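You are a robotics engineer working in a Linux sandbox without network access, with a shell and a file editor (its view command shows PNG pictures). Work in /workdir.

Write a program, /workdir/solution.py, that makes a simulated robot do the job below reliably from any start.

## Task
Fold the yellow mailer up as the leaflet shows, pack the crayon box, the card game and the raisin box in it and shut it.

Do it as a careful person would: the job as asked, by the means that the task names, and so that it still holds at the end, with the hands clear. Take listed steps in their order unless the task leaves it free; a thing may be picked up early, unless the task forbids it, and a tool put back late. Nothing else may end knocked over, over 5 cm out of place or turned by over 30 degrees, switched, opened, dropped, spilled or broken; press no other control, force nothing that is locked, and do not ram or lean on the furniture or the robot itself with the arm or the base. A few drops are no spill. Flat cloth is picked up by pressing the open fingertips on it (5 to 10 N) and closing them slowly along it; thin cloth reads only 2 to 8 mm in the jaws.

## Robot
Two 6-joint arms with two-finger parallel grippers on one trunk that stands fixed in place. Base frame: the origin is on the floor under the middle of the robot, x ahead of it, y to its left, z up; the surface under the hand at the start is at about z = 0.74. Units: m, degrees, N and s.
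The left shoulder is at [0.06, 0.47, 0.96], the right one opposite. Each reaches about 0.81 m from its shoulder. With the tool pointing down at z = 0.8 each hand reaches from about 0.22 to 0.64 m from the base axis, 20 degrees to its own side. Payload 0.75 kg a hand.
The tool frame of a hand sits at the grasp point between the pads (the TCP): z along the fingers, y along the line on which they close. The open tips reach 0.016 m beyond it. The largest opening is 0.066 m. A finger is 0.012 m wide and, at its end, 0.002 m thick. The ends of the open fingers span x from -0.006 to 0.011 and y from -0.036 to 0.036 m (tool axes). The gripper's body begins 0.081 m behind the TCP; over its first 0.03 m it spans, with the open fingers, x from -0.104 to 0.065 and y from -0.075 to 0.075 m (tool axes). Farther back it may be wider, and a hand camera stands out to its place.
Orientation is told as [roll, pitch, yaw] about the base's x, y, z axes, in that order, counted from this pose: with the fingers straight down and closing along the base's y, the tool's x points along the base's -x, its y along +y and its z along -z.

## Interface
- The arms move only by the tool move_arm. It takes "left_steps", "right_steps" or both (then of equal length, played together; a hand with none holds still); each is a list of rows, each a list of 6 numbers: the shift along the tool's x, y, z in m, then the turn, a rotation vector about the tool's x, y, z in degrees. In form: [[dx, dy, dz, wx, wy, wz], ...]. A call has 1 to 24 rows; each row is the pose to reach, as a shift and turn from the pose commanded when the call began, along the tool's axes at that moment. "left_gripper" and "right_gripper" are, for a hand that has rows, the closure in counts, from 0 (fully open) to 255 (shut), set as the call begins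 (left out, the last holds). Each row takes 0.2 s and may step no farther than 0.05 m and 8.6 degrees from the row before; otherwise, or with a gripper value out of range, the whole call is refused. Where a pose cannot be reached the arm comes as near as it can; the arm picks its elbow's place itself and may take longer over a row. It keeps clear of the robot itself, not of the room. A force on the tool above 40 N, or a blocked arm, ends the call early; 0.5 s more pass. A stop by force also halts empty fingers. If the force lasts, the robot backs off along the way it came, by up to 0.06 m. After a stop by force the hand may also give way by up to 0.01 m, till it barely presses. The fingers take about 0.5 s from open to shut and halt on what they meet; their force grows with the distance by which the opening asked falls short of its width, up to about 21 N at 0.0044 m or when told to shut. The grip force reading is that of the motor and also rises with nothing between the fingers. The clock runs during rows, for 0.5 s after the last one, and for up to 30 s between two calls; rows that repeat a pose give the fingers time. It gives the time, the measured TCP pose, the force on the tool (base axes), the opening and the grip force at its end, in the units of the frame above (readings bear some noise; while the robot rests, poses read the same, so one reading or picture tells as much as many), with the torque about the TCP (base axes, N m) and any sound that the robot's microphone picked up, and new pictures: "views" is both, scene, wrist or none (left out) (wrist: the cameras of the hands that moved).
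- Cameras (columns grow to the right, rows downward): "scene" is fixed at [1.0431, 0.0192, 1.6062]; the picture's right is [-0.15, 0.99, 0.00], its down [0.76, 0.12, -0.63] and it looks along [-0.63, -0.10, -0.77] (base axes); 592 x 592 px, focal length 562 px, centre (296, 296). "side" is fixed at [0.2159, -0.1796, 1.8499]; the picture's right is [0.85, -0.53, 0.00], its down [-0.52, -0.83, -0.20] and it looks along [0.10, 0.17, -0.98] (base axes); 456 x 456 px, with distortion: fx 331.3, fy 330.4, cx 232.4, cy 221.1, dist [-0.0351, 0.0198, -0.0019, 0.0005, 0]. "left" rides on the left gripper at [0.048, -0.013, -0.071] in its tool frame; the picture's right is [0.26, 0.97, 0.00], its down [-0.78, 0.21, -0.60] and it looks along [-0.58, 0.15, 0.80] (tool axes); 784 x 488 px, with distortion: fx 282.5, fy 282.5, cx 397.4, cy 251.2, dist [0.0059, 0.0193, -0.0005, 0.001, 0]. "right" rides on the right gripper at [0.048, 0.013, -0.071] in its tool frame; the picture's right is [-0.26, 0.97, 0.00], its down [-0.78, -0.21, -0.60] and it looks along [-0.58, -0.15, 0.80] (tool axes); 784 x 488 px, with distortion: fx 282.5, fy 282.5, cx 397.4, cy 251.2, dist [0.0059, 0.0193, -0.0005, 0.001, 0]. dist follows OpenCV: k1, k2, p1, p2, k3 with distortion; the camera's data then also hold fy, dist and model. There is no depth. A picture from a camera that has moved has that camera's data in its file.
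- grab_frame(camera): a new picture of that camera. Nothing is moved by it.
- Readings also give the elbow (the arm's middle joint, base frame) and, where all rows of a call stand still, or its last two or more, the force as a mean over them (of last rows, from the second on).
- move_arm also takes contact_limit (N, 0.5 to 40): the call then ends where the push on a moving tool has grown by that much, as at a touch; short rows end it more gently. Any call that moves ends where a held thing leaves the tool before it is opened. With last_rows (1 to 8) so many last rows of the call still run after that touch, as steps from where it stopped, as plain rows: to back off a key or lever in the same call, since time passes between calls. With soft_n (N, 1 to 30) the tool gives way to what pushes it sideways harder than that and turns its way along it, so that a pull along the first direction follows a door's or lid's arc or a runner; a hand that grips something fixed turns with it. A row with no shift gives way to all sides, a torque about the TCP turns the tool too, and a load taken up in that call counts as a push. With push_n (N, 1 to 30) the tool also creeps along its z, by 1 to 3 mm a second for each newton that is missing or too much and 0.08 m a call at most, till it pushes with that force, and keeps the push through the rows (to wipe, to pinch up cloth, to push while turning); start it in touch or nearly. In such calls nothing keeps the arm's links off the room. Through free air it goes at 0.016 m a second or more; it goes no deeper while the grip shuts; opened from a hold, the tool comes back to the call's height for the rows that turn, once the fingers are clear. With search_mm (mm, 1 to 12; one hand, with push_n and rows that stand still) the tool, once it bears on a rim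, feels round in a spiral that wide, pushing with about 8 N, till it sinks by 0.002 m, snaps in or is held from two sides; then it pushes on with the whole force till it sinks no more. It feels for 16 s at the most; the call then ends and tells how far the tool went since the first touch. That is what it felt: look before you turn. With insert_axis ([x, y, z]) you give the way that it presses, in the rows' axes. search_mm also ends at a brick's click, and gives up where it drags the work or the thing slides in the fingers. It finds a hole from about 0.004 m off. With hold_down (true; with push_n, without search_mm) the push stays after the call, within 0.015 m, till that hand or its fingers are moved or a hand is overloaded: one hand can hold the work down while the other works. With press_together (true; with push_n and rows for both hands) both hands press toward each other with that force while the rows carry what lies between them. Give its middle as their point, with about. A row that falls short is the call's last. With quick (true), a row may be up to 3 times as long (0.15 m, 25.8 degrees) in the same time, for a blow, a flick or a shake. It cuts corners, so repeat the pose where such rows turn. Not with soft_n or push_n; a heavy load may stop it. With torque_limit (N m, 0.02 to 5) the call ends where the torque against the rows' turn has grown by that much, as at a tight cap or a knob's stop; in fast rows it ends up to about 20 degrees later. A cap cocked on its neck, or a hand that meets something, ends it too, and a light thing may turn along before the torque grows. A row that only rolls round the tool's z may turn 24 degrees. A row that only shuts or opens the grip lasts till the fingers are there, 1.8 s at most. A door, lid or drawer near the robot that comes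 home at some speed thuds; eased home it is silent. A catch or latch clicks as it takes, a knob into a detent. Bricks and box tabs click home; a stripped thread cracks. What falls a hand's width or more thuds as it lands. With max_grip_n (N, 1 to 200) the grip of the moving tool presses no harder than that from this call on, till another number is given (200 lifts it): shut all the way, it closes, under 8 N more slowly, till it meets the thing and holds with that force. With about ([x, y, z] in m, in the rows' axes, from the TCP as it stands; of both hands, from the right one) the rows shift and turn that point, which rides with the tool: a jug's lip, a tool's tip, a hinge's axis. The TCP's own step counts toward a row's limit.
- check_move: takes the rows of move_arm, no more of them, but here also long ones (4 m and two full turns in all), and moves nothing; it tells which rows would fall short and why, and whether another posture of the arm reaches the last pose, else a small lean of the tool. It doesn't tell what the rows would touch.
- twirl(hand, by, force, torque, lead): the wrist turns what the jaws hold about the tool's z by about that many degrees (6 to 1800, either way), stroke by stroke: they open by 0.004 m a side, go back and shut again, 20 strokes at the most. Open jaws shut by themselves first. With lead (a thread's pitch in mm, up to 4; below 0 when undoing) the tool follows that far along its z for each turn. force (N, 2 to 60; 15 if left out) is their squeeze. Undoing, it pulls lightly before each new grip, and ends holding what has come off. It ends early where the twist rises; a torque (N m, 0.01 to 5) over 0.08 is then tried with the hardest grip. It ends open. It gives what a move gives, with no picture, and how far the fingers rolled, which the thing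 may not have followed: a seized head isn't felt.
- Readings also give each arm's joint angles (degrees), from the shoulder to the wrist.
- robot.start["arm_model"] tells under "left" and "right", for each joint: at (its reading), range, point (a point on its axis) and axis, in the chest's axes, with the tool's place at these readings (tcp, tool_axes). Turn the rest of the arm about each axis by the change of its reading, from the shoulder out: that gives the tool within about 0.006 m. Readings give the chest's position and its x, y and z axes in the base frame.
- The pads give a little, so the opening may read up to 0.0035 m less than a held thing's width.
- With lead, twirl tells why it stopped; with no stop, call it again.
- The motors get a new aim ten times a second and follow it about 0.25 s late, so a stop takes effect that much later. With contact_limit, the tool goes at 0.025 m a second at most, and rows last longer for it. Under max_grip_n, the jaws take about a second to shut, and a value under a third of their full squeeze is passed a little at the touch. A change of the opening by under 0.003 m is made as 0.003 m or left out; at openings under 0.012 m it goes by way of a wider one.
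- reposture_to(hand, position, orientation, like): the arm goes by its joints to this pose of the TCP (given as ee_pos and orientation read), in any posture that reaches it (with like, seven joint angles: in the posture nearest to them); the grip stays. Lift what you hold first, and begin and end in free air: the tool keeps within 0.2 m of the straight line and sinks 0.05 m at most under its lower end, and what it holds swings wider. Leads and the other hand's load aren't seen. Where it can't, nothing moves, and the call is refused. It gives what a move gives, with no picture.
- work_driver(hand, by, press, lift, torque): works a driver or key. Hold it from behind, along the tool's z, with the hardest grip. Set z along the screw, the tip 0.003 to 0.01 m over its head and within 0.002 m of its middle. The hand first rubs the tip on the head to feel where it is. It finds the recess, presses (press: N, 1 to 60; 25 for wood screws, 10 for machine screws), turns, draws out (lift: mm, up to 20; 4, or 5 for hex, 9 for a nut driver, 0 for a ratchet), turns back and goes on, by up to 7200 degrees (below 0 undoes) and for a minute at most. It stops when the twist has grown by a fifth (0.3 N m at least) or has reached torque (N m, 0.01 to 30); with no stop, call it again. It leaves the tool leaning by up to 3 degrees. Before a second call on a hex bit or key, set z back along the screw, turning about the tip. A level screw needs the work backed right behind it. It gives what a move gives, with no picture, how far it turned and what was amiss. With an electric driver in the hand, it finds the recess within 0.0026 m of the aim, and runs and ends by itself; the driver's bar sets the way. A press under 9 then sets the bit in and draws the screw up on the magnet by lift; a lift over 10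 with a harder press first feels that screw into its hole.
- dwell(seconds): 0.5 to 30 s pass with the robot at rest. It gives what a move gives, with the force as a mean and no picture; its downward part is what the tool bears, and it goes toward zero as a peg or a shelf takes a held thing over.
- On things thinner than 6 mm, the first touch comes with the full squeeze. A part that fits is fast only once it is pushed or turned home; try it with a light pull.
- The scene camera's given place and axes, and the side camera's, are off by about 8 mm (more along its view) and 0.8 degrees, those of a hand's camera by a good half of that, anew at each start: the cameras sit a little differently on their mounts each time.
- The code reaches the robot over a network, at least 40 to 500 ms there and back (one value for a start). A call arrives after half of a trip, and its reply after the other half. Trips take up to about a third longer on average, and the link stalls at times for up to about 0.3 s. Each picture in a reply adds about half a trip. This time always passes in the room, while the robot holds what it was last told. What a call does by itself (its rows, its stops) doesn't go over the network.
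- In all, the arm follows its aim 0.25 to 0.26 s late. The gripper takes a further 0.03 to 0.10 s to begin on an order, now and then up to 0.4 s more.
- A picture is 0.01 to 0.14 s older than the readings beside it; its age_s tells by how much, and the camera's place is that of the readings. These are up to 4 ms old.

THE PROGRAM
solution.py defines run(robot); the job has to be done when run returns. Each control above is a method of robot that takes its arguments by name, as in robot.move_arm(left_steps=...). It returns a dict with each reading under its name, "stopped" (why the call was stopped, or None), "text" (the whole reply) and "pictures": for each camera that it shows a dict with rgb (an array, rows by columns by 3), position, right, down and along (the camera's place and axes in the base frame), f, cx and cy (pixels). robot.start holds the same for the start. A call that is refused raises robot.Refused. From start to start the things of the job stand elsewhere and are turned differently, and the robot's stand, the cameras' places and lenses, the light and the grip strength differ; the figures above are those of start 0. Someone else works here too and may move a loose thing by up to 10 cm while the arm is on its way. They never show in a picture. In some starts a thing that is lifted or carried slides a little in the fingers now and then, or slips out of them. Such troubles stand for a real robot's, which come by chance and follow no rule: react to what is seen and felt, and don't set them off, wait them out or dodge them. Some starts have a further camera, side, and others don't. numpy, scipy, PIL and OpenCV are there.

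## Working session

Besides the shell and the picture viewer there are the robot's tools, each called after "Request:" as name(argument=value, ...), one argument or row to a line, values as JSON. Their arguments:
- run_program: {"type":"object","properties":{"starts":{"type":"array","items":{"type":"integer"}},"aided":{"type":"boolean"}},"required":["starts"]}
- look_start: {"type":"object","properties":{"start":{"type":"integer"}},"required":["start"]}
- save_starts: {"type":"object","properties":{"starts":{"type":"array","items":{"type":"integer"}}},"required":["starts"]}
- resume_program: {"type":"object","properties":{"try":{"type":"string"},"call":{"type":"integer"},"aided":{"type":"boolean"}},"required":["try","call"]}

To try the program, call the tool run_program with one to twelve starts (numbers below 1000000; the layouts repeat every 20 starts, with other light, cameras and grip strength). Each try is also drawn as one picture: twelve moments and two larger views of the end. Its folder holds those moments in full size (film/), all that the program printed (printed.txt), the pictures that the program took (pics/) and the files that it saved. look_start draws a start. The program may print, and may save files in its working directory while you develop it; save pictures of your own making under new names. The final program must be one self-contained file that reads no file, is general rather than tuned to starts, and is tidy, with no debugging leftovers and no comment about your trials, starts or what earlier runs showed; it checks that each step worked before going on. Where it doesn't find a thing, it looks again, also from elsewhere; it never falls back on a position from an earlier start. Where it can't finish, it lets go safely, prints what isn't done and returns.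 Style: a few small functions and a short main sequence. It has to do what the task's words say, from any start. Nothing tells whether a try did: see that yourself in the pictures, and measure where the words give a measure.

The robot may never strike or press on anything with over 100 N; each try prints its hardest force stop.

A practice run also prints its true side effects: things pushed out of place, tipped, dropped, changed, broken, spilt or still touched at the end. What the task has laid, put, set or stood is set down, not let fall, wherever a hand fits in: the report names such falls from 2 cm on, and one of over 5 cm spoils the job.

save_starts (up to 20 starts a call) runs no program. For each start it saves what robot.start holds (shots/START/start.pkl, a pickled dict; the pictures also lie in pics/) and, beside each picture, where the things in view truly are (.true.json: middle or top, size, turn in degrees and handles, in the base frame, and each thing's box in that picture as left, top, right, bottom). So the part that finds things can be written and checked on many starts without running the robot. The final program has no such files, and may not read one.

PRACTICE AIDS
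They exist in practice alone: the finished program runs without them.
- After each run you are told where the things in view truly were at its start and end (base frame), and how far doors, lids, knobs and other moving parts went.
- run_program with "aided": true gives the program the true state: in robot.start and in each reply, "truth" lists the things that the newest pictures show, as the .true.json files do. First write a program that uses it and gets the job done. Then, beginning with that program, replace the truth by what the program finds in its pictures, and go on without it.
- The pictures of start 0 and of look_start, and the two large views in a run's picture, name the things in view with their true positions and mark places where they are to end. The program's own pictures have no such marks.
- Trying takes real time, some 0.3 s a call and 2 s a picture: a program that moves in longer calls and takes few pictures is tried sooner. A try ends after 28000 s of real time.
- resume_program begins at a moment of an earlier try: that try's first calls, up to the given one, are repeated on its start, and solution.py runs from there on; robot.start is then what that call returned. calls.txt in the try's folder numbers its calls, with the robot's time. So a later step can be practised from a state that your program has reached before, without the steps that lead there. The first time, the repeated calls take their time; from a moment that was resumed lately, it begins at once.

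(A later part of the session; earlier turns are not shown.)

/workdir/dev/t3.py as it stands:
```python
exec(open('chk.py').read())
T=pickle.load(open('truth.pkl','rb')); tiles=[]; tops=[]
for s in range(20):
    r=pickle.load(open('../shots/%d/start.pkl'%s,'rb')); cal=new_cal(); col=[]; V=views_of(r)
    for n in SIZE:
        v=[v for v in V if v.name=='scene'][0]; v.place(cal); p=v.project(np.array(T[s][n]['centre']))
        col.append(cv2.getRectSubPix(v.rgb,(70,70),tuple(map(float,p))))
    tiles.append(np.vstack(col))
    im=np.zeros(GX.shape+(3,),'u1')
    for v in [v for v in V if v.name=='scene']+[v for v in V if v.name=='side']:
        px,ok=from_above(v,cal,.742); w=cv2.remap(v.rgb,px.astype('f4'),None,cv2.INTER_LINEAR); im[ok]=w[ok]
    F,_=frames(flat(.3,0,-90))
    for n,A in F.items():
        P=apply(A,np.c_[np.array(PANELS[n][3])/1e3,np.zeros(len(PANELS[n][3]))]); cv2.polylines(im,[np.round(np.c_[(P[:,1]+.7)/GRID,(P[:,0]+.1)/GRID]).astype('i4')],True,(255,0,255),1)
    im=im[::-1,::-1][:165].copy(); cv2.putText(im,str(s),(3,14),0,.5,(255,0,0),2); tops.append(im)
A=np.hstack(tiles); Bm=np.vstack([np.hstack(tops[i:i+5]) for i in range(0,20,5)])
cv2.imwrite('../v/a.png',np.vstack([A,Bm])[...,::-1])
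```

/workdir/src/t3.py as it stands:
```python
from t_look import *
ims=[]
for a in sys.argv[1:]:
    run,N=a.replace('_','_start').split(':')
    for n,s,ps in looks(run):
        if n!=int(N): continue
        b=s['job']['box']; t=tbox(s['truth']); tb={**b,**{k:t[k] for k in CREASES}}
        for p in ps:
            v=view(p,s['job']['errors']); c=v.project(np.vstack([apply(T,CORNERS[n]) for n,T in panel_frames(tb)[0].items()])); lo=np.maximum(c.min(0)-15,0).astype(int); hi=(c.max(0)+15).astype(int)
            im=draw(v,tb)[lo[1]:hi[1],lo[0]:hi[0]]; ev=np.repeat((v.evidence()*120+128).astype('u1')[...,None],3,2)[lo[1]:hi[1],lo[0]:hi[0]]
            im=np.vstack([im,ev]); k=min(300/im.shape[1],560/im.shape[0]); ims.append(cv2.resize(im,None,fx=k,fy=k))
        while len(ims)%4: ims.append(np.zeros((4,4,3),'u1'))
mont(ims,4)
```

Request:
run_program(
  starts=[19,18,23,24,25,26,32,33],
  aided=true,
)

```text
start 19: the program ran to its end; ended at 1822 s after 672 calls; force stops 1, the hardest at 40 N; side effects: none; picture: runs/086_start19/film.png
truly, at the start (base frame, m): yellow mailer middle [0.307, 0.051, 0.741], turned -115.0 degrees; crayon box middle [0.319, 0.377, 0.748], turned -26.0 degrees; yellow mailer inside top [0.311, 0.049, 0.743], turned -115.0 degrees; card game middle [0.305, -0.22, 0.749], turned -122.0 degrees; raisin box middle [0.459, -0.206, 0.749], turned 16.0 degrees; yellow mailer right back ear middle [0.336, -0.095, 0.741], turned to 0.0 degrees (shut 90.0, open 0.0); yellow mailer right lid wing middle [0.42, -0.125, 0.741], turned to 0.0 degrees (shut 90.0, open 0.0); yellow mailer right outer wall middle [0.252, -0.068, 0.741], turned to -0.0 degrees (shut 90.0, open 0.0); yellow mailer right wall top middle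 [0.236, -0.1, 0.741], turned to 0.0 degrees (shut 90.0, open 0.0); yellow mailer right inner wall middle [0.221, -0.132, 0.741], turned to 0.0 degrees (shut 90.0, open 0.0); yellow mailer back wall middle [0.388, 0.013, 0.741], turned to -0.0 degrees (shut 90.0, open 0.0); yellow mailer lid middle [0.467, -0.024, 0.741], turned to -0.0 degrees (shut 90.0, open 0.0); yellow mailer right front ear middle [0.177, -0.021, 0.741], turned to -0.0 degrees (shut 90.0, open 0.0); yellow mailer tuck flap middle [0.543, -0.06, 0.741], turned to -0.0 degrees (shut 90.0, open 0.0); yellow mailer front wall middle [0.227, 0.089, 0.741], turned to 0.0 degrees (shut 90.0, open 0.0); yellow mailer left front ear middle [0.279, 0.197, 0.741], turned to -0.0 degrees (shut 90.0, open 0.0)
truly, at the end (base frame, m): yellow mailer middle [0.422, -0.002, 0.741], turned -90.0 degrees; yellow mailer right wall top middle [0.422, -0.098, 0.807], turned to 83.2 degrees (shut 90.0, open 0.0); yellow mailer left wall top middle [0.421, 0.093, 0.807], turned to 80.8 degrees (shut 90.0, open 0.0); yellow mailer right outer wall middle [0.422, -0.101, 0.774], turned to 89.6 degrees (shut 90.0, open 0.0); yellow mailer left outer wall middle [0.421, 0.096, 0.774], turned to 89.6 degrees (shut 90.0, open 0.0); yellow mailer right inner wall middle [0.422, -0.094, 0.775], turned to 96.1 degrees (shut 90.0, open 0.0); yellow mailer right lid wing middle [0.423, -0.086, 0.78], turned to 99.1 degrees (shut 90.0, open 0.0); yellow mailer left inner wall middle [0.421, 0.089, 0.776], turned to 98.5 degrees (shut 90.0, open 0.0); yellow mailer left lid wing middle [0.423, 0.082, 0.78], turned to 95.8 degrees (shut 90.0, open 0.0); yellow mailer lid middle [0.422, -0.002, 0.804], turned to 91.3 degrees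 (shut 90.0, open 0.0); yellow mailer front wall middle [0.365, -0.003, 0.774], turned to 89.2 degrees (shut 90.0, open 0.0); yellow mailer back wall middle [0.478, -0.002, 0.774], turned to 91.2 degrees (shut 90.0, open 0.0)
truly, parts that move: yellow mailer right back ear turns from 90 (shut) to 0 (open) degrees: 0 at the start, 0 to 163.9 on the way, 89.5 at the end; yellow mailer right lid wing turns from 90 (shut) to 0 (open) degrees: 0 at the start, 0 to 165.2 on the way, 99.1 at the end; yellow mailer right outer wall turns from 90 (shut) to 0 (open) degrees: -0 at the start, -2 to 90.4 on the way, 89.6 at the end; yellow mailer right wall top turns from 90 (shut) to 0 (open) degrees: 0 at the start, -4.2 to 110.3 on the way, 83.2 at the end; yellow mailer right inner wall turns from 90 (shut) to 0 (open) degrees: 0 at the start, 0 to 105 on the way, 96.1 at the end; yellow mailer back wall turns from 90 (shut) to 0 (open) degrees: -0 at the start, -0.1 to 91.2 on the way, 91.2 at the end; yellow mailer lid turns from 90 (shut) to 0 (open) degrees: -0 at the start, -4.4 to 91.3 on the way, 91.3 at the end; yellow mailer right front ear turns from 90 (shut) to 0 (open) degrees: -0 at the start, -60.1 to 154.1 on the way, 89.5 at the end
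clearing the raisin box away: the raisin box is not where it was
folding the front: stopped in row 6 (left hand): the force on the tool passed its limit at 40 N (the readings are from after the stop); the commanded pose is now the measured one
The mailer is folded, packed and shut.

start 18: the program ran to its end; ended at 1758 s after 643 calls; force stops 0; side effects: none; picture: runs/086_start18/film.png
truly, at the start (base frame, m): yellow mailer middle [0.379, 0.028, 0.741], turned -133.0 degrees; crayon box middle [0.286, 0.387, 0.748], turned -1.0 degrees; yellow mailer inside top [0.382, 0.026, 0.743], turned -133.0 degrees; card game middle [0.306, -0.326, 0.749], turned -35.0 degrees; raisin box middle [0.41, -0.293, 0.749], turned 162.0 degrees; yellow mailer right back ear middle [0.361, -0.119, 0.741], turned to 0.0 degrees (shut 90.0, open 0.0); yellow mailer right inner wall middle [0.241, -0.119, 0.741], turned to 0.0 degrees (shut 90.0, open 0.0); yellow mailer right wall top middle [0.265, -0.093, 0.741], turned to 0.0 degrees (shut 90.0, open 0.0); yellow mailer right outer wall middle [0.289, -0.067, 0.741], turned to -0.0 degrees (shut 90.0, open 0.0); yellow mailer front wall middle [0.314, 0.089, 0.741], turned to 0.0 degrees (shut 90.0, open 0.0); yellow mailer right lid wing middle [0.432, -0.173, 0.741], turned to 0.0 degrees (shut 90.0, open 0.0); yellow mailer right front ear middle [0.233, 0.001, 0.741], turned to -0.0 degrees (shut 90.0, open 0.0); yellow mailer left front ear middle [0.397, 0.176, 0.741], turned to -0.0 degrees (shut 90.0, open 0.0); yellow mailer back wall middle [0.444, -0.033, 0.741], turned to -0.0 degrees (shut 90.0, open 0.0); yellow mailer lid middle [0.508, -0.092, 0.741], turned to -0.0 degrees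 (shut 90.0, open 0.0); yellow mailer left outer wall middle [0.469, 0.124, 0.741], turned to -0.0 degrees (shut 90.0, open 0.0)
truly, at the end (base frame, m): yellow mailer left wall top middle [0.4, 0.096, 0.807], turned to 80.5 degrees (shut 90.0, open 0.0); yellow mailer right wall top middle [0.401, -0.095, 0.807], turned to 83.7 degrees (shut 90.0, open 0.0); yellow mailer left outer wall middle [0.4, 0.099, 0.774], turned to 89.6 degrees (shut 90.0, open 0.0); yellow mailer right outer wall middle [0.401, -0.098, 0.774], turned to 89.6 degrees (shut 90.0, open 0.0); yellow mailer left inner wall middle [0.4, 0.092, 0.776], turned to 98.8 degrees (shut 90.0, open 0.0); yellow mailer left lid wing middle [0.401, 0.086, 0.78], turned to 94.8 degrees (shut 90.0, open 0.0); yellow mailer right inner wall middle [0.401, -0.091, 0.775], turned to 95.6 degrees (shut 90.0, open 0.0); yellow mailer right lid wing middle [0.402, -0.084, 0.78], turned to 94.9 degrees (shut 90.0, open 0.0); yellow mailer lid middle [0.401, 0.001, 0.804], turned to 91.2 degrees (shut 90.0, open 0.0); yellow mailer front wall middle [0.344, 0.0, 0.774], turned to 89.2 degrees (shut 90.0, open 0.0); yellow mailer tuck flap middle [0.347, 0.0, 0.773], turned to 88.4 degrees (shut 90.0, open 0.0); yellow mailer back wall middle [0.457, 0.001, 0.774], turned to 91.2 degrees (shut 90.0, open 0.0)
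truly, parts that move: yellow mailer right back ear turns from 90 (shut) to 0 (open) degrees: 0 at the start, 0 to 162.2 on the way, 89.5 at the end; yellow mailer right inner wall turns from 90 (shut) to 0 (open) degrees: 0 at the start, 0 to 108.8 on the way, 95.6 at the end; yellow mailer right wall top turns from 90 (shut) to 0 (open) degrees: 0 at the start, -4.2 to 107.5 on the way, 83.7 at the end; yellow mailer right outer wall turns from 90 (shut) to 0 (open) degrees: -0 at the start, -0.6 to 90.4 on the way, 89.6 at the end; yellow mailer front wall turns from 90 (shut) to 0 (open) degrees: 0 at the start, 0 to 151.3 on the way, 89.2 at the end; yellow mailer right lid wing turns from 90 (shut) to 0 (open) degrees: 0 at the start, 0 to 160.6 on the way, 94.9 at the end; yellow mailer right front ear turns from 90 (shut) to 0 (open) degrees: -0 at the start, -45.8 to 154.7 on the way, 89.5 at the end; yellow mailer left front ear turns from 90 (shut) to 0 (open) degrees: -0 at the start, -45.7 to 154 on the way, 89.5 at the end
packing the card game: the card game is not where it was
The mailer is folded, packed and shut.

start 23: the program ran to its end; ended at 235 s after 96 calls; force stops 0; side effects: card game was let fall 3 cm into its place; picture: runs/086_start23/film.png
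truly, at the start (base frame, m): yellow mailer middle [0.31, -0.009, 0.741], turned -100.0 degrees; crayon box middle [0.559, 0.247, 0.748], turned -109.0 degrees; yellow mailer inside top [0.314, -0.009, 0.743], turned -100.0 degrees; card game middle [0.413, -0.28, 0.749], turned 49.0 degrees; raisin box middle [0.525, -0.274, 0.749], turned -29.0 degrees; yellow mailer left back ear middle [0.417, 0.095, 0.741], turned to 0.0 degrees (shut 90.0, open 0.0); yellow mailer left outer wall middle [0.332, 0.121, 0.741], turned to -0.0 degrees (shut 90.0, open 0.0); yellow mailer left wall top middle [0.338, 0.156, 0.741], turned to 0.0 degrees (shut 90.0, open 0.0); yellow mailer left inner wall middle [0.344, 0.191, 0.741], turned to 0.0 degrees (shut 90.0, open 0.0); yellow mailer left lid wing middle [0.503, 0.072, 0.741], turned to 0.0 degrees (shut 90.0, open 0.0); yellow mailer back wall middle [0.398, -0.023, 0.741], turned to -0.0 degrees (shut 90.0, open 0.0); yellow mailer left front ear middle [0.244, 0.124, 0.741], turned to -0.0 degrees (shut 90.0, open 0.0); yellow mailer lid middle [0.484, -0.038, 0.741], turned to -0.0 degrees (shut 90.0, open 0.0); yellow mailer front wall middle [0.223, 0.006, 0.741], turned to 0.0 degrees (shut 90.0, open 0.0); yellow mailer right wall top middle [0.283, -0.173, 0.741], turned to 0.0 degrees (shut 90.0, open 0.0); yellow mailer right inner wall middle [0.277, -0.208, 0.741], turned to 0.0 degrees (shut 90.0, open 0.0)
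truly, at the end (base frame, m): yellow mailer middle [0.303, 0.001, 0.742], turned -93.0 degrees; crayon box middle [0.523, 0.33, 0.748], turned -90.0 degrees; yellow mailer inside top [0.307, 0.0, 0.743], turned -93.0 degrees; card game middle [0.455, -0.274, 0.758], turned 53.0 degrees; raisin box middle [0.525, -0.274, 0.749], turned -29.0 degrees; yellow mailer right inner wall middle [0.293, -0.201, 0.742], turned to -0.0 degrees (shut 90.0, open 0.0); yellow mailer left inner wall middle [0.314, 0.202, 0.742], turned to 0.1 degrees (shut 90.0, open 0.0); yellow mailer right wall top middle [0.295, -0.166, 0.742], turned to 0.1 degrees (shut 90.0, open 0.0); yellow mailer left wall top middle [0.312, 0.167, 0.742], turned to -0.1 degrees (shut 90.0, open 0.0); yellow mailer right outer wall middle [0.296, -0.13, 0.742], turned to -0.0 degrees (shut 90.0, open 0.0); yellow mailer left outer wall middle [0.31, 0.131, 0.742], turned to 0.0 degrees (shut 90.0, open 0.0); yellow mailer left front ear middle [0.222, 0.125, 0.742], turned to 0.0 degrees (shut 90.0, open 0.0); yellow mailer right front ear middle [0.209, -0.115, 0.742], turned to 0.0 degrees (shut 90.0, open 0.0); yellow mailer right back ear middle [0.385, -0.124, 0.742], turned to 0.0 degrees (shut 90.0, open 0.0); yellow mailer left back ear middle [0.397, 0.116, 0.742], turned to 0.0 degrees (shut 90.0, open 0.0); yellow mailer right lid wing middle [0.474, -0.119, 0.742], turned to 0.0 degrees (shut 90.0, open 0.0)
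truly, parts that move: yellow mailer left back ear turns from 90 (shut) to 0 (open) degrees: 0 at the start, 0 to 0 on the way, 0 at the end; yellow mailer left outer wall turns from 90 (shut) to 0 (open) degrees: -0 at the start, -0 to -0 on the way, 0 at the end; yellow mailer left wall top turns from 90 (shut) to 0 (open) degrees: 0 at the start, -0.1 to 0.1 on the way, -0.1 at the end; yellow mailer left inner wall turns from 90 (shut) to 0 (open) degrees: 0 at the start, 0 to 0.1 on the way, 0.1 at the end; yellow mailer left lid wing turns from 90 (shut) to 0 (open) degrees: 0 at the start, 0 to 0 on the way, 0 at the end; yellow mailer back wall turns from 90 (shut) to 0 (open) degrees: -0 at the start, -0 to -0 on the way, -0 at the end; yellow mailer left front ear turns from 90 (shut) to 0 (open) degrees: -0 at the start, -0 to -0 on the way, 0 at the end; yellow mailer lid turns from 90 (shut) to 0 (open) degrees: -0 at the start, -0 to -0 on the way, 0 at the end
clearing the crayon box away: stopped in row 3 (left hand): the held thing left the tool; the commanded pose is now the measured one
clearing the card game away: the card game is not where it was
clearing the card game away: the card game is not in the fingers
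clearing the card game away: the card game is not where it was
clearing the card game away: the card game is not where it was
clearing the card game away: the card game is not where it was
Stopped, since clearing the card game away did not work. Not done: laying the blank out, folding the tray, packing the cartons, shutting the mailer

start 24: the program ran to its end; ended at 877 s after 298 calls; force stops 0; side effects: none; picture: runs/086_start24/film.png
truly, at the start (base frame, m): yellow mailer middle [0.267, 0.053, 0.741], turned -87.0 degrees; crayon box middle [0.384, 0.382, 0.748], turned 67.0 degrees; yellow mailer inside top [0.271, 0.053, 0.743], turned -87.0 degrees; card game middle [0.338, -0.318, 0.749], turned -125.0 degrees; raisin box middle [0.435, -0.309, 0.749], turned -94.0 degrees; yellow mailer left back ear middle [0.349, 0.177, 0.741], turned to 0.0 degrees (shut 90.0, open 0.0); yellow mailer right inner wall middle [0.277, -0.149, 0.741], turned to 0.0 degrees (shut 90.0, open 0.0); yellow mailer left outer wall middle [0.261, 0.184, 0.741], turned to -0.0 degrees (shut 90.0, open 0.0); yellow mailer right wall top middle [0.276, -0.114, 0.741], turned to 0.0 degrees (shut 90.0, open 0.0); yellow mailer back wall middle [0.356, 0.057, 0.741], turned to -0.0 degrees (shut 90.0, open 0.0); yellow mailer left wall top middle [0.259, 0.219, 0.741], turned to 0.0 degrees (shut 90.0, open 0.0); yellow mailer right back ear middle [0.361, -0.063, 0.741], turned to 0.0 degrees (shut 90.0, open 0.0); yellow mailer left lid wing middle [0.438, 0.172, 0.741], turned to 0.0 degrees (shut 90.0, open 0.0); yellow mailer right outer wall middle [0.274, -0.078, 0.741], turned to -0.0 degrees (shut 90.0, open 0.0); yellow mailer left inner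 wall middle [0.257, 0.255, 0.741], turned to 0.0 degrees (shut 90.0, open 0.0); yellow mailer lid middle [0.444, 0.062, 0.741], turned to -0.0 degrees (shut 90.0, open 0.0)
truly, at the end (base frame, m): yellow mailer middle [0.386, 0.009, 0.741], turned -87.0 degrees; crayon box middle [0.384, 0.382, 0.748], turned 67.0 degrees; yellow mailer inside top [0.39, 0.01, 0.743], turned -87.0 degrees; card game middle [0.338, -0.318, 0.749], turned -125.0 degrees; raisin box middle [0.435, -0.309, 0.749], turned -94.0 degrees; yellow mailer left front ear middle [0.311, 0.12, 0.774], turned to -39.9 degrees (shut 90.0, open 0.0); yellow mailer right front ear middle [0.322, -0.108, 0.774], turned to -39.4 degrees (shut 90.0, open 0.0); yellow mailer left inner wall middle [0.376, 0.211, 0.742], turned to -0.0 degrees (shut 90.0, open 0.0); yellow mailer left wall top middle [0.378, 0.176, 0.742], turned to 0.0 degrees (shut 90.0, open 0.0); yellow mailer right inner wall middle [0.396, -0.193, 0.742], turned to 0.0 degrees (shut 90.0, open 0.0); yellow mailer left outer wall middle [0.38, 0.14, 0.742], turned to 0.0 degrees (shut 90.0, open 0.0); yellow mailer right wall top middle [0.395, -0.157, 0.742], turned to 1.0 degrees (shut 90.0, open 0.0); yellow mailer left back ear middle [0.443, 0.108, 0.781], turned to 87.8 degrees (shut 90.0, open 0.0); yellow mailer right outer wall middle [0.393, -0.122, 0.742], turned to 0.0 degrees (shut 90.0, open 0.0); yellow mailer left lid wing middle [0.525, 0.127, 0.824], turned to 0.0 degrees (shut 90.0, open 0.0); yellow mailer right back ear middle [0.453, -0.084, 0.781], turned to 87.3 degrees (shut 90.0, open 0.0)
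truly, parts that move: yellow mailer left back ear turns from 90 (shut) to 0 (open) degrees: 0 at the start, 0 to 161.9 on the way, 87.8 at the end; yellow mailer right inner wall turns from 90 (shut) to 0 (open) degrees: 0 at the start, 0 to 0.1 on the way, 0 at the end; yellow mailer left outer wall turns from 90 (shut) to 0 (open) degrees: -0 at the start, -0 to 0.6 on the way, 0 at the end; yellow mailer right wall top turns from 90 (shut) to 0 (open) degrees: 0 at the start, -0.1 to 1.2 on the way, 1 at the end; yellow mailer back wall turns from 90 (shut) to 0 (open) degrees: -0 at the start, -0.1 to 91.2 on the way, 43.5 at the end; yellow mailer left wall top turns from 90 (shut) to 0 (open) degrees: 0 at the start, 0 to 0.1 on the way, 0 at the end; yellow mailer right back ear turns from 90 (shut) to 0 (open) degrees: 0 at the start, 0 to 165.3 on the way, 87.3 at the end; yellow mailer left lid wing turns from 90 (shut) to 0 (open) degrees: 0 at the start, 0 to 0 on the way, 0 at the end
Stopped, since folding the front did not work. Not done: folding the tray, packing the cartons, shutting the mailer

start 25: the program ran to its end; ended at 1758 s after 651 calls; force stops 0; side effects: none; picture: runs/086_start25/film.png
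truly, at the start (base frame, m): yellow mailer middle [0.306, 0.016, 0.741], turned -91.0 degrees; crayon box middle [0.295, 0.349, 0.748], turned 131.0 degrees; yellow mailer inside top [0.31, 0.016, 0.743], turned -91.0 degrees; card game middle [0.327, -0.329, 0.749], turned 75.0 degrees; raisin box middle [0.545, -0.326, 0.749], turned -33.0 degrees; yellow mailer left outer wall middle [0.308, 0.147, 0.741], turned to -0.0 degrees (shut 90.0, open 0.0); yellow mailer left back ear middle [0.396, 0.134, 0.741], turned to 0.0 degrees (shut 90.0, open 0.0); yellow mailer back wall middle [0.395, 0.014, 0.741], turned to -0.0 degrees (shut 90.0, open 0.0); yellow mailer right inner wall middle [0.301, -0.186, 0.741], turned to 0.0 degrees (shut 90.0, open 0.0); yellow mailer left wall top middle [0.309, 0.183, 0.741], turned to 0.0 degrees (shut 90.0, open 0.0); yellow mailer right wall top middle [0.302, -0.151, 0.741], turned to 0.0 degrees (shut 90.0, open 0.0); yellow mailer right back ear middle [0.391, -0.106, 0.741], turned to 0.0 degrees (shut 90.0, open 0.0); yellow mailer right outer wall middle [0.303, -0.115, 0.741], turned to -0.0 degrees (shut 90.0, open 0.0); yellow mailer left front ear middle [0.22, 0.137, 0.741], turned to -0.0 degrees (shut 90.0, open 0.0); yellow mailer left inner wall middle [0.31, 0.218, 0.741], turned to 0.0 degrees (shut 90.0, open 0.0); yellow mailer left lid wing middle [0.484, 0.123, 0.741], turned to 0.0 degrees (shut 90.0, open 0.0)
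truly, at the end (base frame, m): yellow mailer middle [0.415, 0.001, 0.741], turned -87.0 degrees; yellow mailer left wall top middle [0.411, 0.096, 0.807], turned to 82.1 degrees (shut 90.0, open 0.0); yellow mailer right wall top middle [0.42, -0.094, 0.807], turned to 83.1 degrees (shut 90.0, open 0.0); yellow mailer left outer wall middle [0.411, 0.099, 0.774], turned to 89.6 degrees (shut 90.0, open 0.0); yellow mailer left inner wall middle [0.411, 0.092, 0.775], turned to 97.2 degrees (shut 90.0, open 0.0); yellow mailer left lid wing middle [0.412, 0.086, 0.78], turned to 95.0 degrees (shut 90.0, open 0.0); yellow mailer right outer wall middle [0.42, -0.098, 0.774], turned to 89.6 degrees (shut 90.0, open 0.0); yellow mailer right inner wall middle [0.42, -0.091, 0.775], turned to 96.2 degrees (shut 90.0, open 0.0); yellow mailer right lid wing middle [0.42, -0.083, 0.78], turned to 98.0 degrees (shut 90.0, open 0.0); yellow mailer lid middle [0.416, 0.001, 0.804], turned to 91.2 degrees (shut 90.0, open 0.0); yellow mailer front wall middle [0.358, -0.002, 0.774], turned to 89.2 degrees (shut 90.0, open 0.0); yellow mailer tuck flap middle [0.361, -0.002, 0.773], turned to 88.4 degrees (shut 90.0, open 0.0); yellow mailer back wall middle [0.471, 0.003, 0.774], turned to 91.2 degrees (shut 90.0, open 0.0)
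truly, parts that move: yellow mailer left outer wall turns from 90 (shut) to 0 (open) degrees: -0 at the start, -0 to 90.4 on the way, 89.6 at the end; yellow mailer left back ear turns from 90 (shut) to 0 (open) degrees: 0 at the start, 0 to 166 on the way, 89.5 at the end; yellow mailer back wall turns from 90 (shut) to 0 (open) degrees: -0 at the start, -0 to 91.2 on the way, 91.2 at the end; yellow mailer right inner wall turns from 90 (shut) to 0 (open) degrees: 0 at the start, 0 to 108.1 on the way, 96.2 at the end; yellow mailer left wall top turns from 90 (shut) to 0 (open) degrees: 0 at the start, -3.2 to 113.1 on the way, 82.1 at the end; yellow mailer right wall top turns from 90 (shut) to 0 (open) degrees: 0 at the start, -1.5 to 112.2 on the way, 83.1 at the end; yellow mailer right back ear turns from 90 (shut) to 0 (open) degrees: 0 at the start, 0 to 165.9 on the way, 89.5 at the end; yellow mailer right outer wall turns from 90 (shut) to 0 (open) degrees: -0 at the start, -0.3 to 90.4 on the way, 89.6 at the end
The mailer is folded, packed and shut.

start 26: the program ran to its end; ended at 1642 s after 621 calls; force stops 0; side effects: none; picture: runs/086_start26/film.png
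truly, at the start (base frame, m): yellow mailer middle [0.338, -0.107, 0.741], turned -76.0 degrees; crayon box middle [0.606, 0.119, 0.748], turned 8.0 degrees; yellow mailer inside top [0.342, -0.107, 0.743], turned -76.0 degrees; card game middle [0.588, -0.311, 0.749], turned 124.0 degrees; raisin box middle [0.496, -0.445, 0.749], turned -109.0 degrees; yellow mailer left outer wall middle [0.307, 0.02, 0.741], turned to -0.0 degrees (shut 90.0, open 0.0); yellow mailer left back ear middle [0.395, 0.03, 0.741], turned to 0.0 degrees (shut 90.0, open 0.0); yellow mailer left wall top middle [0.298, 0.055, 0.741], turned to 0.0 degrees (shut 90.0, open 0.0); yellow mailer left inner wall middle [0.29, 0.089, 0.741], turned to 0.0 degrees (shut 90.0, open 0.0); yellow mailer left front ear middle [0.225, -0.012, 0.741], turned to -0.0 degrees (shut 90.0, open 0.0); yellow mailer back wall middle [0.425, -0.086, 0.741], turned to -0.0 degrees (shut 90.0, open 0.0); yellow mailer left lid wing middle [0.483, 0.042, 0.741], turned to 0.0 degrees (shut 90.0, open 0.0); yellow mailer right inner wall middle [0.386, -0.304, 0.741], turned to 0.0 degrees (shut 90.0, open 0.0); yellow mailer front wall middle [0.252, -0.129, 0.741], turned to -0.0 degrees (shut 90.0, open 0.0); yellow mailer lid middle [0.51, -0.065, 0.741], turned to -0.0 degrees (shut 90.0, open 0.0); yellow mailer right wall top middle [0.378, -0.27, 0.741], turned to 0.0 degrees (shut 90.0, open 0.0)
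truly, at the end (base frame, m): yellow mailer right wall top middle [0.399, -0.103, 0.807], turned to 83.7 degrees (shut 90.0, open 0.0); yellow mailer left wall top middle [0.403, 0.087, 0.807], turned to 80.8 degrees (shut 90.0, open 0.0); yellow mailer right outer wall middle [0.399, -0.107, 0.774], turned to 89.6 degrees (shut 90.0, open 0.0); yellow mailer right inner wall middle [0.4, -0.1, 0.775], turned to 95.6 degrees (shut 90.0, open 0.0); yellow mailer right lid wing middle [0.401, -0.092, 0.78], turned to 97.2 degrees (shut 90.0, open 0.0); yellow mailer left outer wall middle [0.403, 0.09, 0.774], turned to 89.6 degrees (shut 90.0, open 0.0); yellow mailer left inner wall middle [0.403, 0.083, 0.776], turned to 98.5 degrees (shut 90.0, open 0.0); yellow mailer left lid wing middle [0.404, 0.076, 0.78], turned to 96.7 degrees (shut 90.0, open 0.0); yellow mailer lid middle [0.402, -0.008, 0.804], turned to 91.3 degrees (shut 90.0, open 0.0); yellow mailer front wall middle [0.344, -0.007, 0.774], turned to 89.3 degrees (shut 90.0, open 0.0); yellow mailer tuck flap middle [0.347, -0.007, 0.773], turned to 88.3 degrees (shut 90.0, open 0.0); yellow mailer back wall middle [0.457, -0.009, 0.774], turned to 91.1 degrees (shut 90.0, open 0.0)
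truly, parts that move: yellow mailer left outer wall turns from 90 (shut) to 0 (open) degrees: -0 at the start, -0 to 90.4 on the way, 89.6 at the end; yellow mailer left back ear turns from 90 (shut) to 0 (open) degrees: 0 at the start, 0 to 162 on the way, 89.5 at the end; yellow mailer left wall top turns from 90 (shut) to 0 (open) degrees: 0 at the start, -4.8 to 111 on the way, 80.8 at the end; yellow mailer left inner wall turns from 90 (shut) to 0 (open) degrees: 0 at the start, 0 to 108.7 on the way, 98.5 at the end; yellow mailer left front ear turns from 90 (shut) to 0 (open) degrees: -0 at the start, -49.5 to 153.9 on the way, 89.5 at the end; yellow mailer back wall turns from 90 (shut) to 0 (open) degrees: -0 at the start, -0 to 91.3 on the way, 91.1 at the end; yellow mailer left lid wing turns from 90 (shut) to 0 (open) degrees: 0 at the start, 0 to 161.4 on the way, 96.7 at the end; yellow mailer right inner wall turns from 90 (shut) to 0 (open) degrees: 0 at the start, 0 to 111.8 on the way, 95.6 at the end
The mailer is folded, packed and shut.

start 32: the program ran to its end; ended at 1765 s after 684 calls; force stops 0; side effects: none; picture: runs/086_start32/film.png
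truly, at the start (base frame, m): yellow mailer middle [0.403, 0.085, 0.741], turned -35.0 degrees; crayon box middle [0.273, 0.314, 0.748], turned 160.0 degrees; yellow mailer inside top [0.406, 0.088, 0.743], turned -35.0 degrees; card game middle [0.404, -0.192, 0.749], turned 153.0 degrees; raisin box middle [0.292, -0.419, 0.749], turned -159.0 degrees; yellow mailer left outer wall middle [0.297, 0.161, 0.741], turned to -0.0 degrees (shut 90.0, open 0.0); yellow mailer left wall top middle [0.267, 0.181, 0.741], turned to 0.0 degrees (shut 90.0, open 0.0); yellow mailer left back ear middle [0.356, 0.226, 0.741], turned to 0.0 degrees (shut 90.0, open 0.0); yellow mailer left front ear middle [0.255, 0.083, 0.741], turned to -0.0 degrees (shut 90.0, open 0.0); yellow mailer left inner wall middle [0.239, 0.202, 0.741], turned to 0.0 degrees (shut 90.0, open 0.0); yellow mailer front wall middle [0.352, 0.013, 0.741], turned to 0.0 degrees (shut 90.0, open 0.0); yellow mailer right front ear middle [0.45, -0.056, 0.741], turned to -0.0 degrees (shut 90.0, open 0.0); yellow mailer back wall middle [0.455, 0.158, 0.741], turned to -0.0 degrees (shut 90.0, open 0.0); yellow mailer left lid wing middle [0.415, 0.293, 0.741], turned to 0.0 degrees (shut 90.0, open 0.0); yellow mailer lid middle [0.506, 0.229, 0.741], turned to -0.0 degrees (shut 90.0, open 0.0); yellow mailer right outer wall middle [0.51, 0.009, 0.741], turned to -0.0 degrees (shut 90.0, open 0.0)
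truly, at the end (base frame, m): yellow mailer middle [0.406, -0.006, 0.741], turned -90.0 degrees; yellow mailer right wall top middle [0.405, -0.101, 0.807], turned to 83.1 degrees (shut 90.0, open 0.0); yellow mailer left wall top middle [0.407, 0.089, 0.807], turned to 80.8 degrees (shut 90.0, open 0.0); yellow mailer right outer wall middle [0.405, -0.104, 0.774], turned to 89.6 degrees (shut 90.0, open 0.0); yellow mailer right lid wing middle [0.407, -0.091, 0.78], turned to 93.8 degrees (shut 90.0, open 0.0); yellow mailer right inner wall middle [0.406, -0.097, 0.775], turned to 96.2 degrees (shut 90.0, open 0.0); yellow mailer left outer wall middle [0.407, 0.093, 0.774], turned to 89.6 degrees (shut 90.0, open 0.0); yellow mailer left inner wall middle [0.407, 0.085, 0.776], turned to 98.5 degrees (shut 90.0, open 0.0); yellow mailer left lid wing middle [0.408, 0.077, 0.78], turned to 99.4 degrees (shut 90.0, open 0.0); yellow mailer lid middle [0.406, -0.006, 0.804], turned to 91.2 degrees (shut 90.0, open 0.0); yellow mailer front wall middle [0.349, -0.005, 0.774], turned to 89.2 degrees (shut 90.0, open 0.0); yellow mailer tuck flap middle [0.352, -0.005, 0.773], turned to 88.4 degrees (shut 90.0, open 0.0); yellow mailer back wall middle [0.462, -0.006, 0.774], turned to 91.2 degrees (shut 90.0, open 0.0)
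truly, parts that move: yellow mailer left outer wall turns from 90 (shut) to 0 (open) degrees: -0 at the start, -0 to 90.4 on the way, 89.6 at the end; yellow mailer left wall top turns from 90 (shut) to 0 (open) degrees: 0 at the start, -5.7 to 105.8 on the way, 80.8 at the end; yellow mailer left back ear turns from 90 (shut) to 0 (open) degrees: 0 at the start, 0 to 164.2 on the way, 89.5 at the end; yellow mailer left front ear turns from 90 (shut) to 0 (open) degrees: -0 at the start, -52.8 to 153.9 on the way, 89.5 at the end; yellow mailer left inner wall turns from 90 (shut) to 0 (open) degrees: 0 at the start, 0 to 107.1 on the way, 98.5 at the end; yellow mailer front wall turns from 90 (shut) to 0 (open) degrees: 0 at the start, 0 to 153.2 on the way, 89.2 at the end; yellow mailer right front ear turns from 90 (shut) to 0 (open) degrees: -0 at the start, -52.8 to 154.9 on the way, 89.5 at the end; yellow mailer back wall turns from 90 (shut) to 0 (open) degrees: -0 at the start, -0.1 to 91.2 on the way, 91.2 at the end
The mailer is folded, packed and shut.

start 33: the program ran to its end; ended at 1794 s after 683 calls; force stops 0; side effects: none; picture: runs/086_start33/film.png
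truly, at the start (base frame, m): yellow mailer middle [0.367, 0.006, 0.741], turned 37.0 degrees; crayon box middle [0.382, 0.331, 0.748], turned -28.0 degrees; yellow mailer inside top [0.365, 0.009, 0.743], turned 37.0 degrees; card game middle [0.444, -0.31, 0.749], turned 25.0 degrees; raisin box middle [0.457, -0.162, 0.749], turned -160.0 degrees; yellow mailer back wall middle [0.314, 0.077, 0.741], turned to -0.0 degrees (shut 90.0, open 0.0); yellow mailer lid middle [0.261, 0.147, 0.741], turned to -0.0 degrees (shut 90.0, open 0.0); yellow mailer right lid wing middle [0.35, 0.213, 0.741], turned to 0.0 degrees (shut 90.0, open 0.0); yellow mailer right back ear middle [0.411, 0.148, 0.741], turned to 0.0 degrees (shut 90.0, open 0.0); yellow mailer left front ear middle [0.324, -0.137, 0.741], turned to -0.0 degrees (shut 90.0, open 0.0); yellow mailer tuck flap middle [0.211, 0.213, 0.741], turned to -0.0 degrees (shut 90.0, open 0.0); yellow mailer right outer wall middle [0.472, 0.084, 0.741], turned to -0.0 degrees (shut 90.0, open 0.0); yellow mailer front wall middle [0.421, -0.065, 0.741], turned to 0.0 degrees (shut 90.0, open 0.0); yellow mailer left lid wing middle [0.173, 0.08, 0.741], turned to 0.0 degrees (shut 90.0, open 0.0); yellow mailer left back ear middle [0.219, 0.003, 0.741], turned to 0.0 degrees (shut 90.0, open 0.0); yellow mailer left outer wall middle [0.263, -0.073, 0.741], turned to -0.0 degrees (shut 90.0, open 0.0)
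truly, at the end (base frame, m): yellow mailer left wall top middle [0.414, 0.097, 0.807], turned to 80.5 degrees (shut 90.0, open 0.0); yellow mailer right wall top middle [0.415, -0.093, 0.807], turned to 83.6 degrees (shut 90.0, open 0.0); yellow mailer left outer wall middle [0.414, 0.1, 0.774], turned to 89.7 degrees (shut 90.0, open 0.0); yellow mailer left inner wall middle [0.414, 0.093, 0.776], turned to 98.8 degrees (shut 90.0, open 0.0); yellow mailer right outer wall middle [0.415, -0.097, 0.774], turned to 89.6 degrees (shut 90.0, open 0.0); yellow mailer left lid wing middle [0.415, 0.085, 0.781], turned to 100.0 degrees (shut 90.0, open 0.0); yellow mailer right inner wall middle [0.415, -0.09, 0.775], turned to 95.8 degrees (shut 90.0, open 0.0); yellow mailer right lid wing middle [0.416, -0.083, 0.78], turned to 95.7 degrees (shut 90.0, open 0.0); yellow mailer lid middle [0.415, 0.002, 0.804], turned to 91.2 degrees (shut 90.0, open 0.0); yellow mailer front wall middle [0.358, 0.001, 0.774], turned to 89.2 degrees (shut 90.0, open 0.0); yellow mailer tuck flap middle [0.361, 0.001, 0.773], turned to 88.4 degrees (shut 90.0, open 0.0); yellow mailer back wall middle [0.471, 0.002, 0.774], turned to 91.2 degrees (shut 90.0, open 0.0)
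truly, parts that move: yellow mailer back wall turns from 90 (shut) to 0 (open) degrees: -0 at the start, -0.1 to 91.5 on the way, 91.2 at the end; yellow mailer lid turns from 90 (shut) to 0 (open) degrees: -0 at the start, -4.5 to 91.3 on the way, 91.2 at the end; yellow mailer right lid wing turns from 90 (shut) to 0 (open) degrees: 0 at the start, -1.9 to 159.7 on the way, 95.7 at the end; yellow mailer right back ear turns from 90 (shut) to 0 (open) degrees: 0 at the start, 0 to 166.1 on the way, 89.5 at the end; yellow mailer left front ear turns from 90 (shut) to 0 (open) degrees: -0 at the start, -49.5 to 151.2 on the way, 89.5 at the end; yellow mailer tuck flap turns from 90 (shut) to 0 (open) degrees: -0 at the start, -0 to 115.1 on the way, 88.4 at the end; yellow mailer right outer wall turns from 90 (shut) to 0 (open) degrees: -0 at the start, -0.4 to 90.4 on the way, 89.6 at the end; yellow mailer front wall turns from 90 (shut) to 0 (open) degrees: 0 at the start, 0 to 152.3 on the way, 89.2 at the end
The mailer is folded, packed and shut.
```

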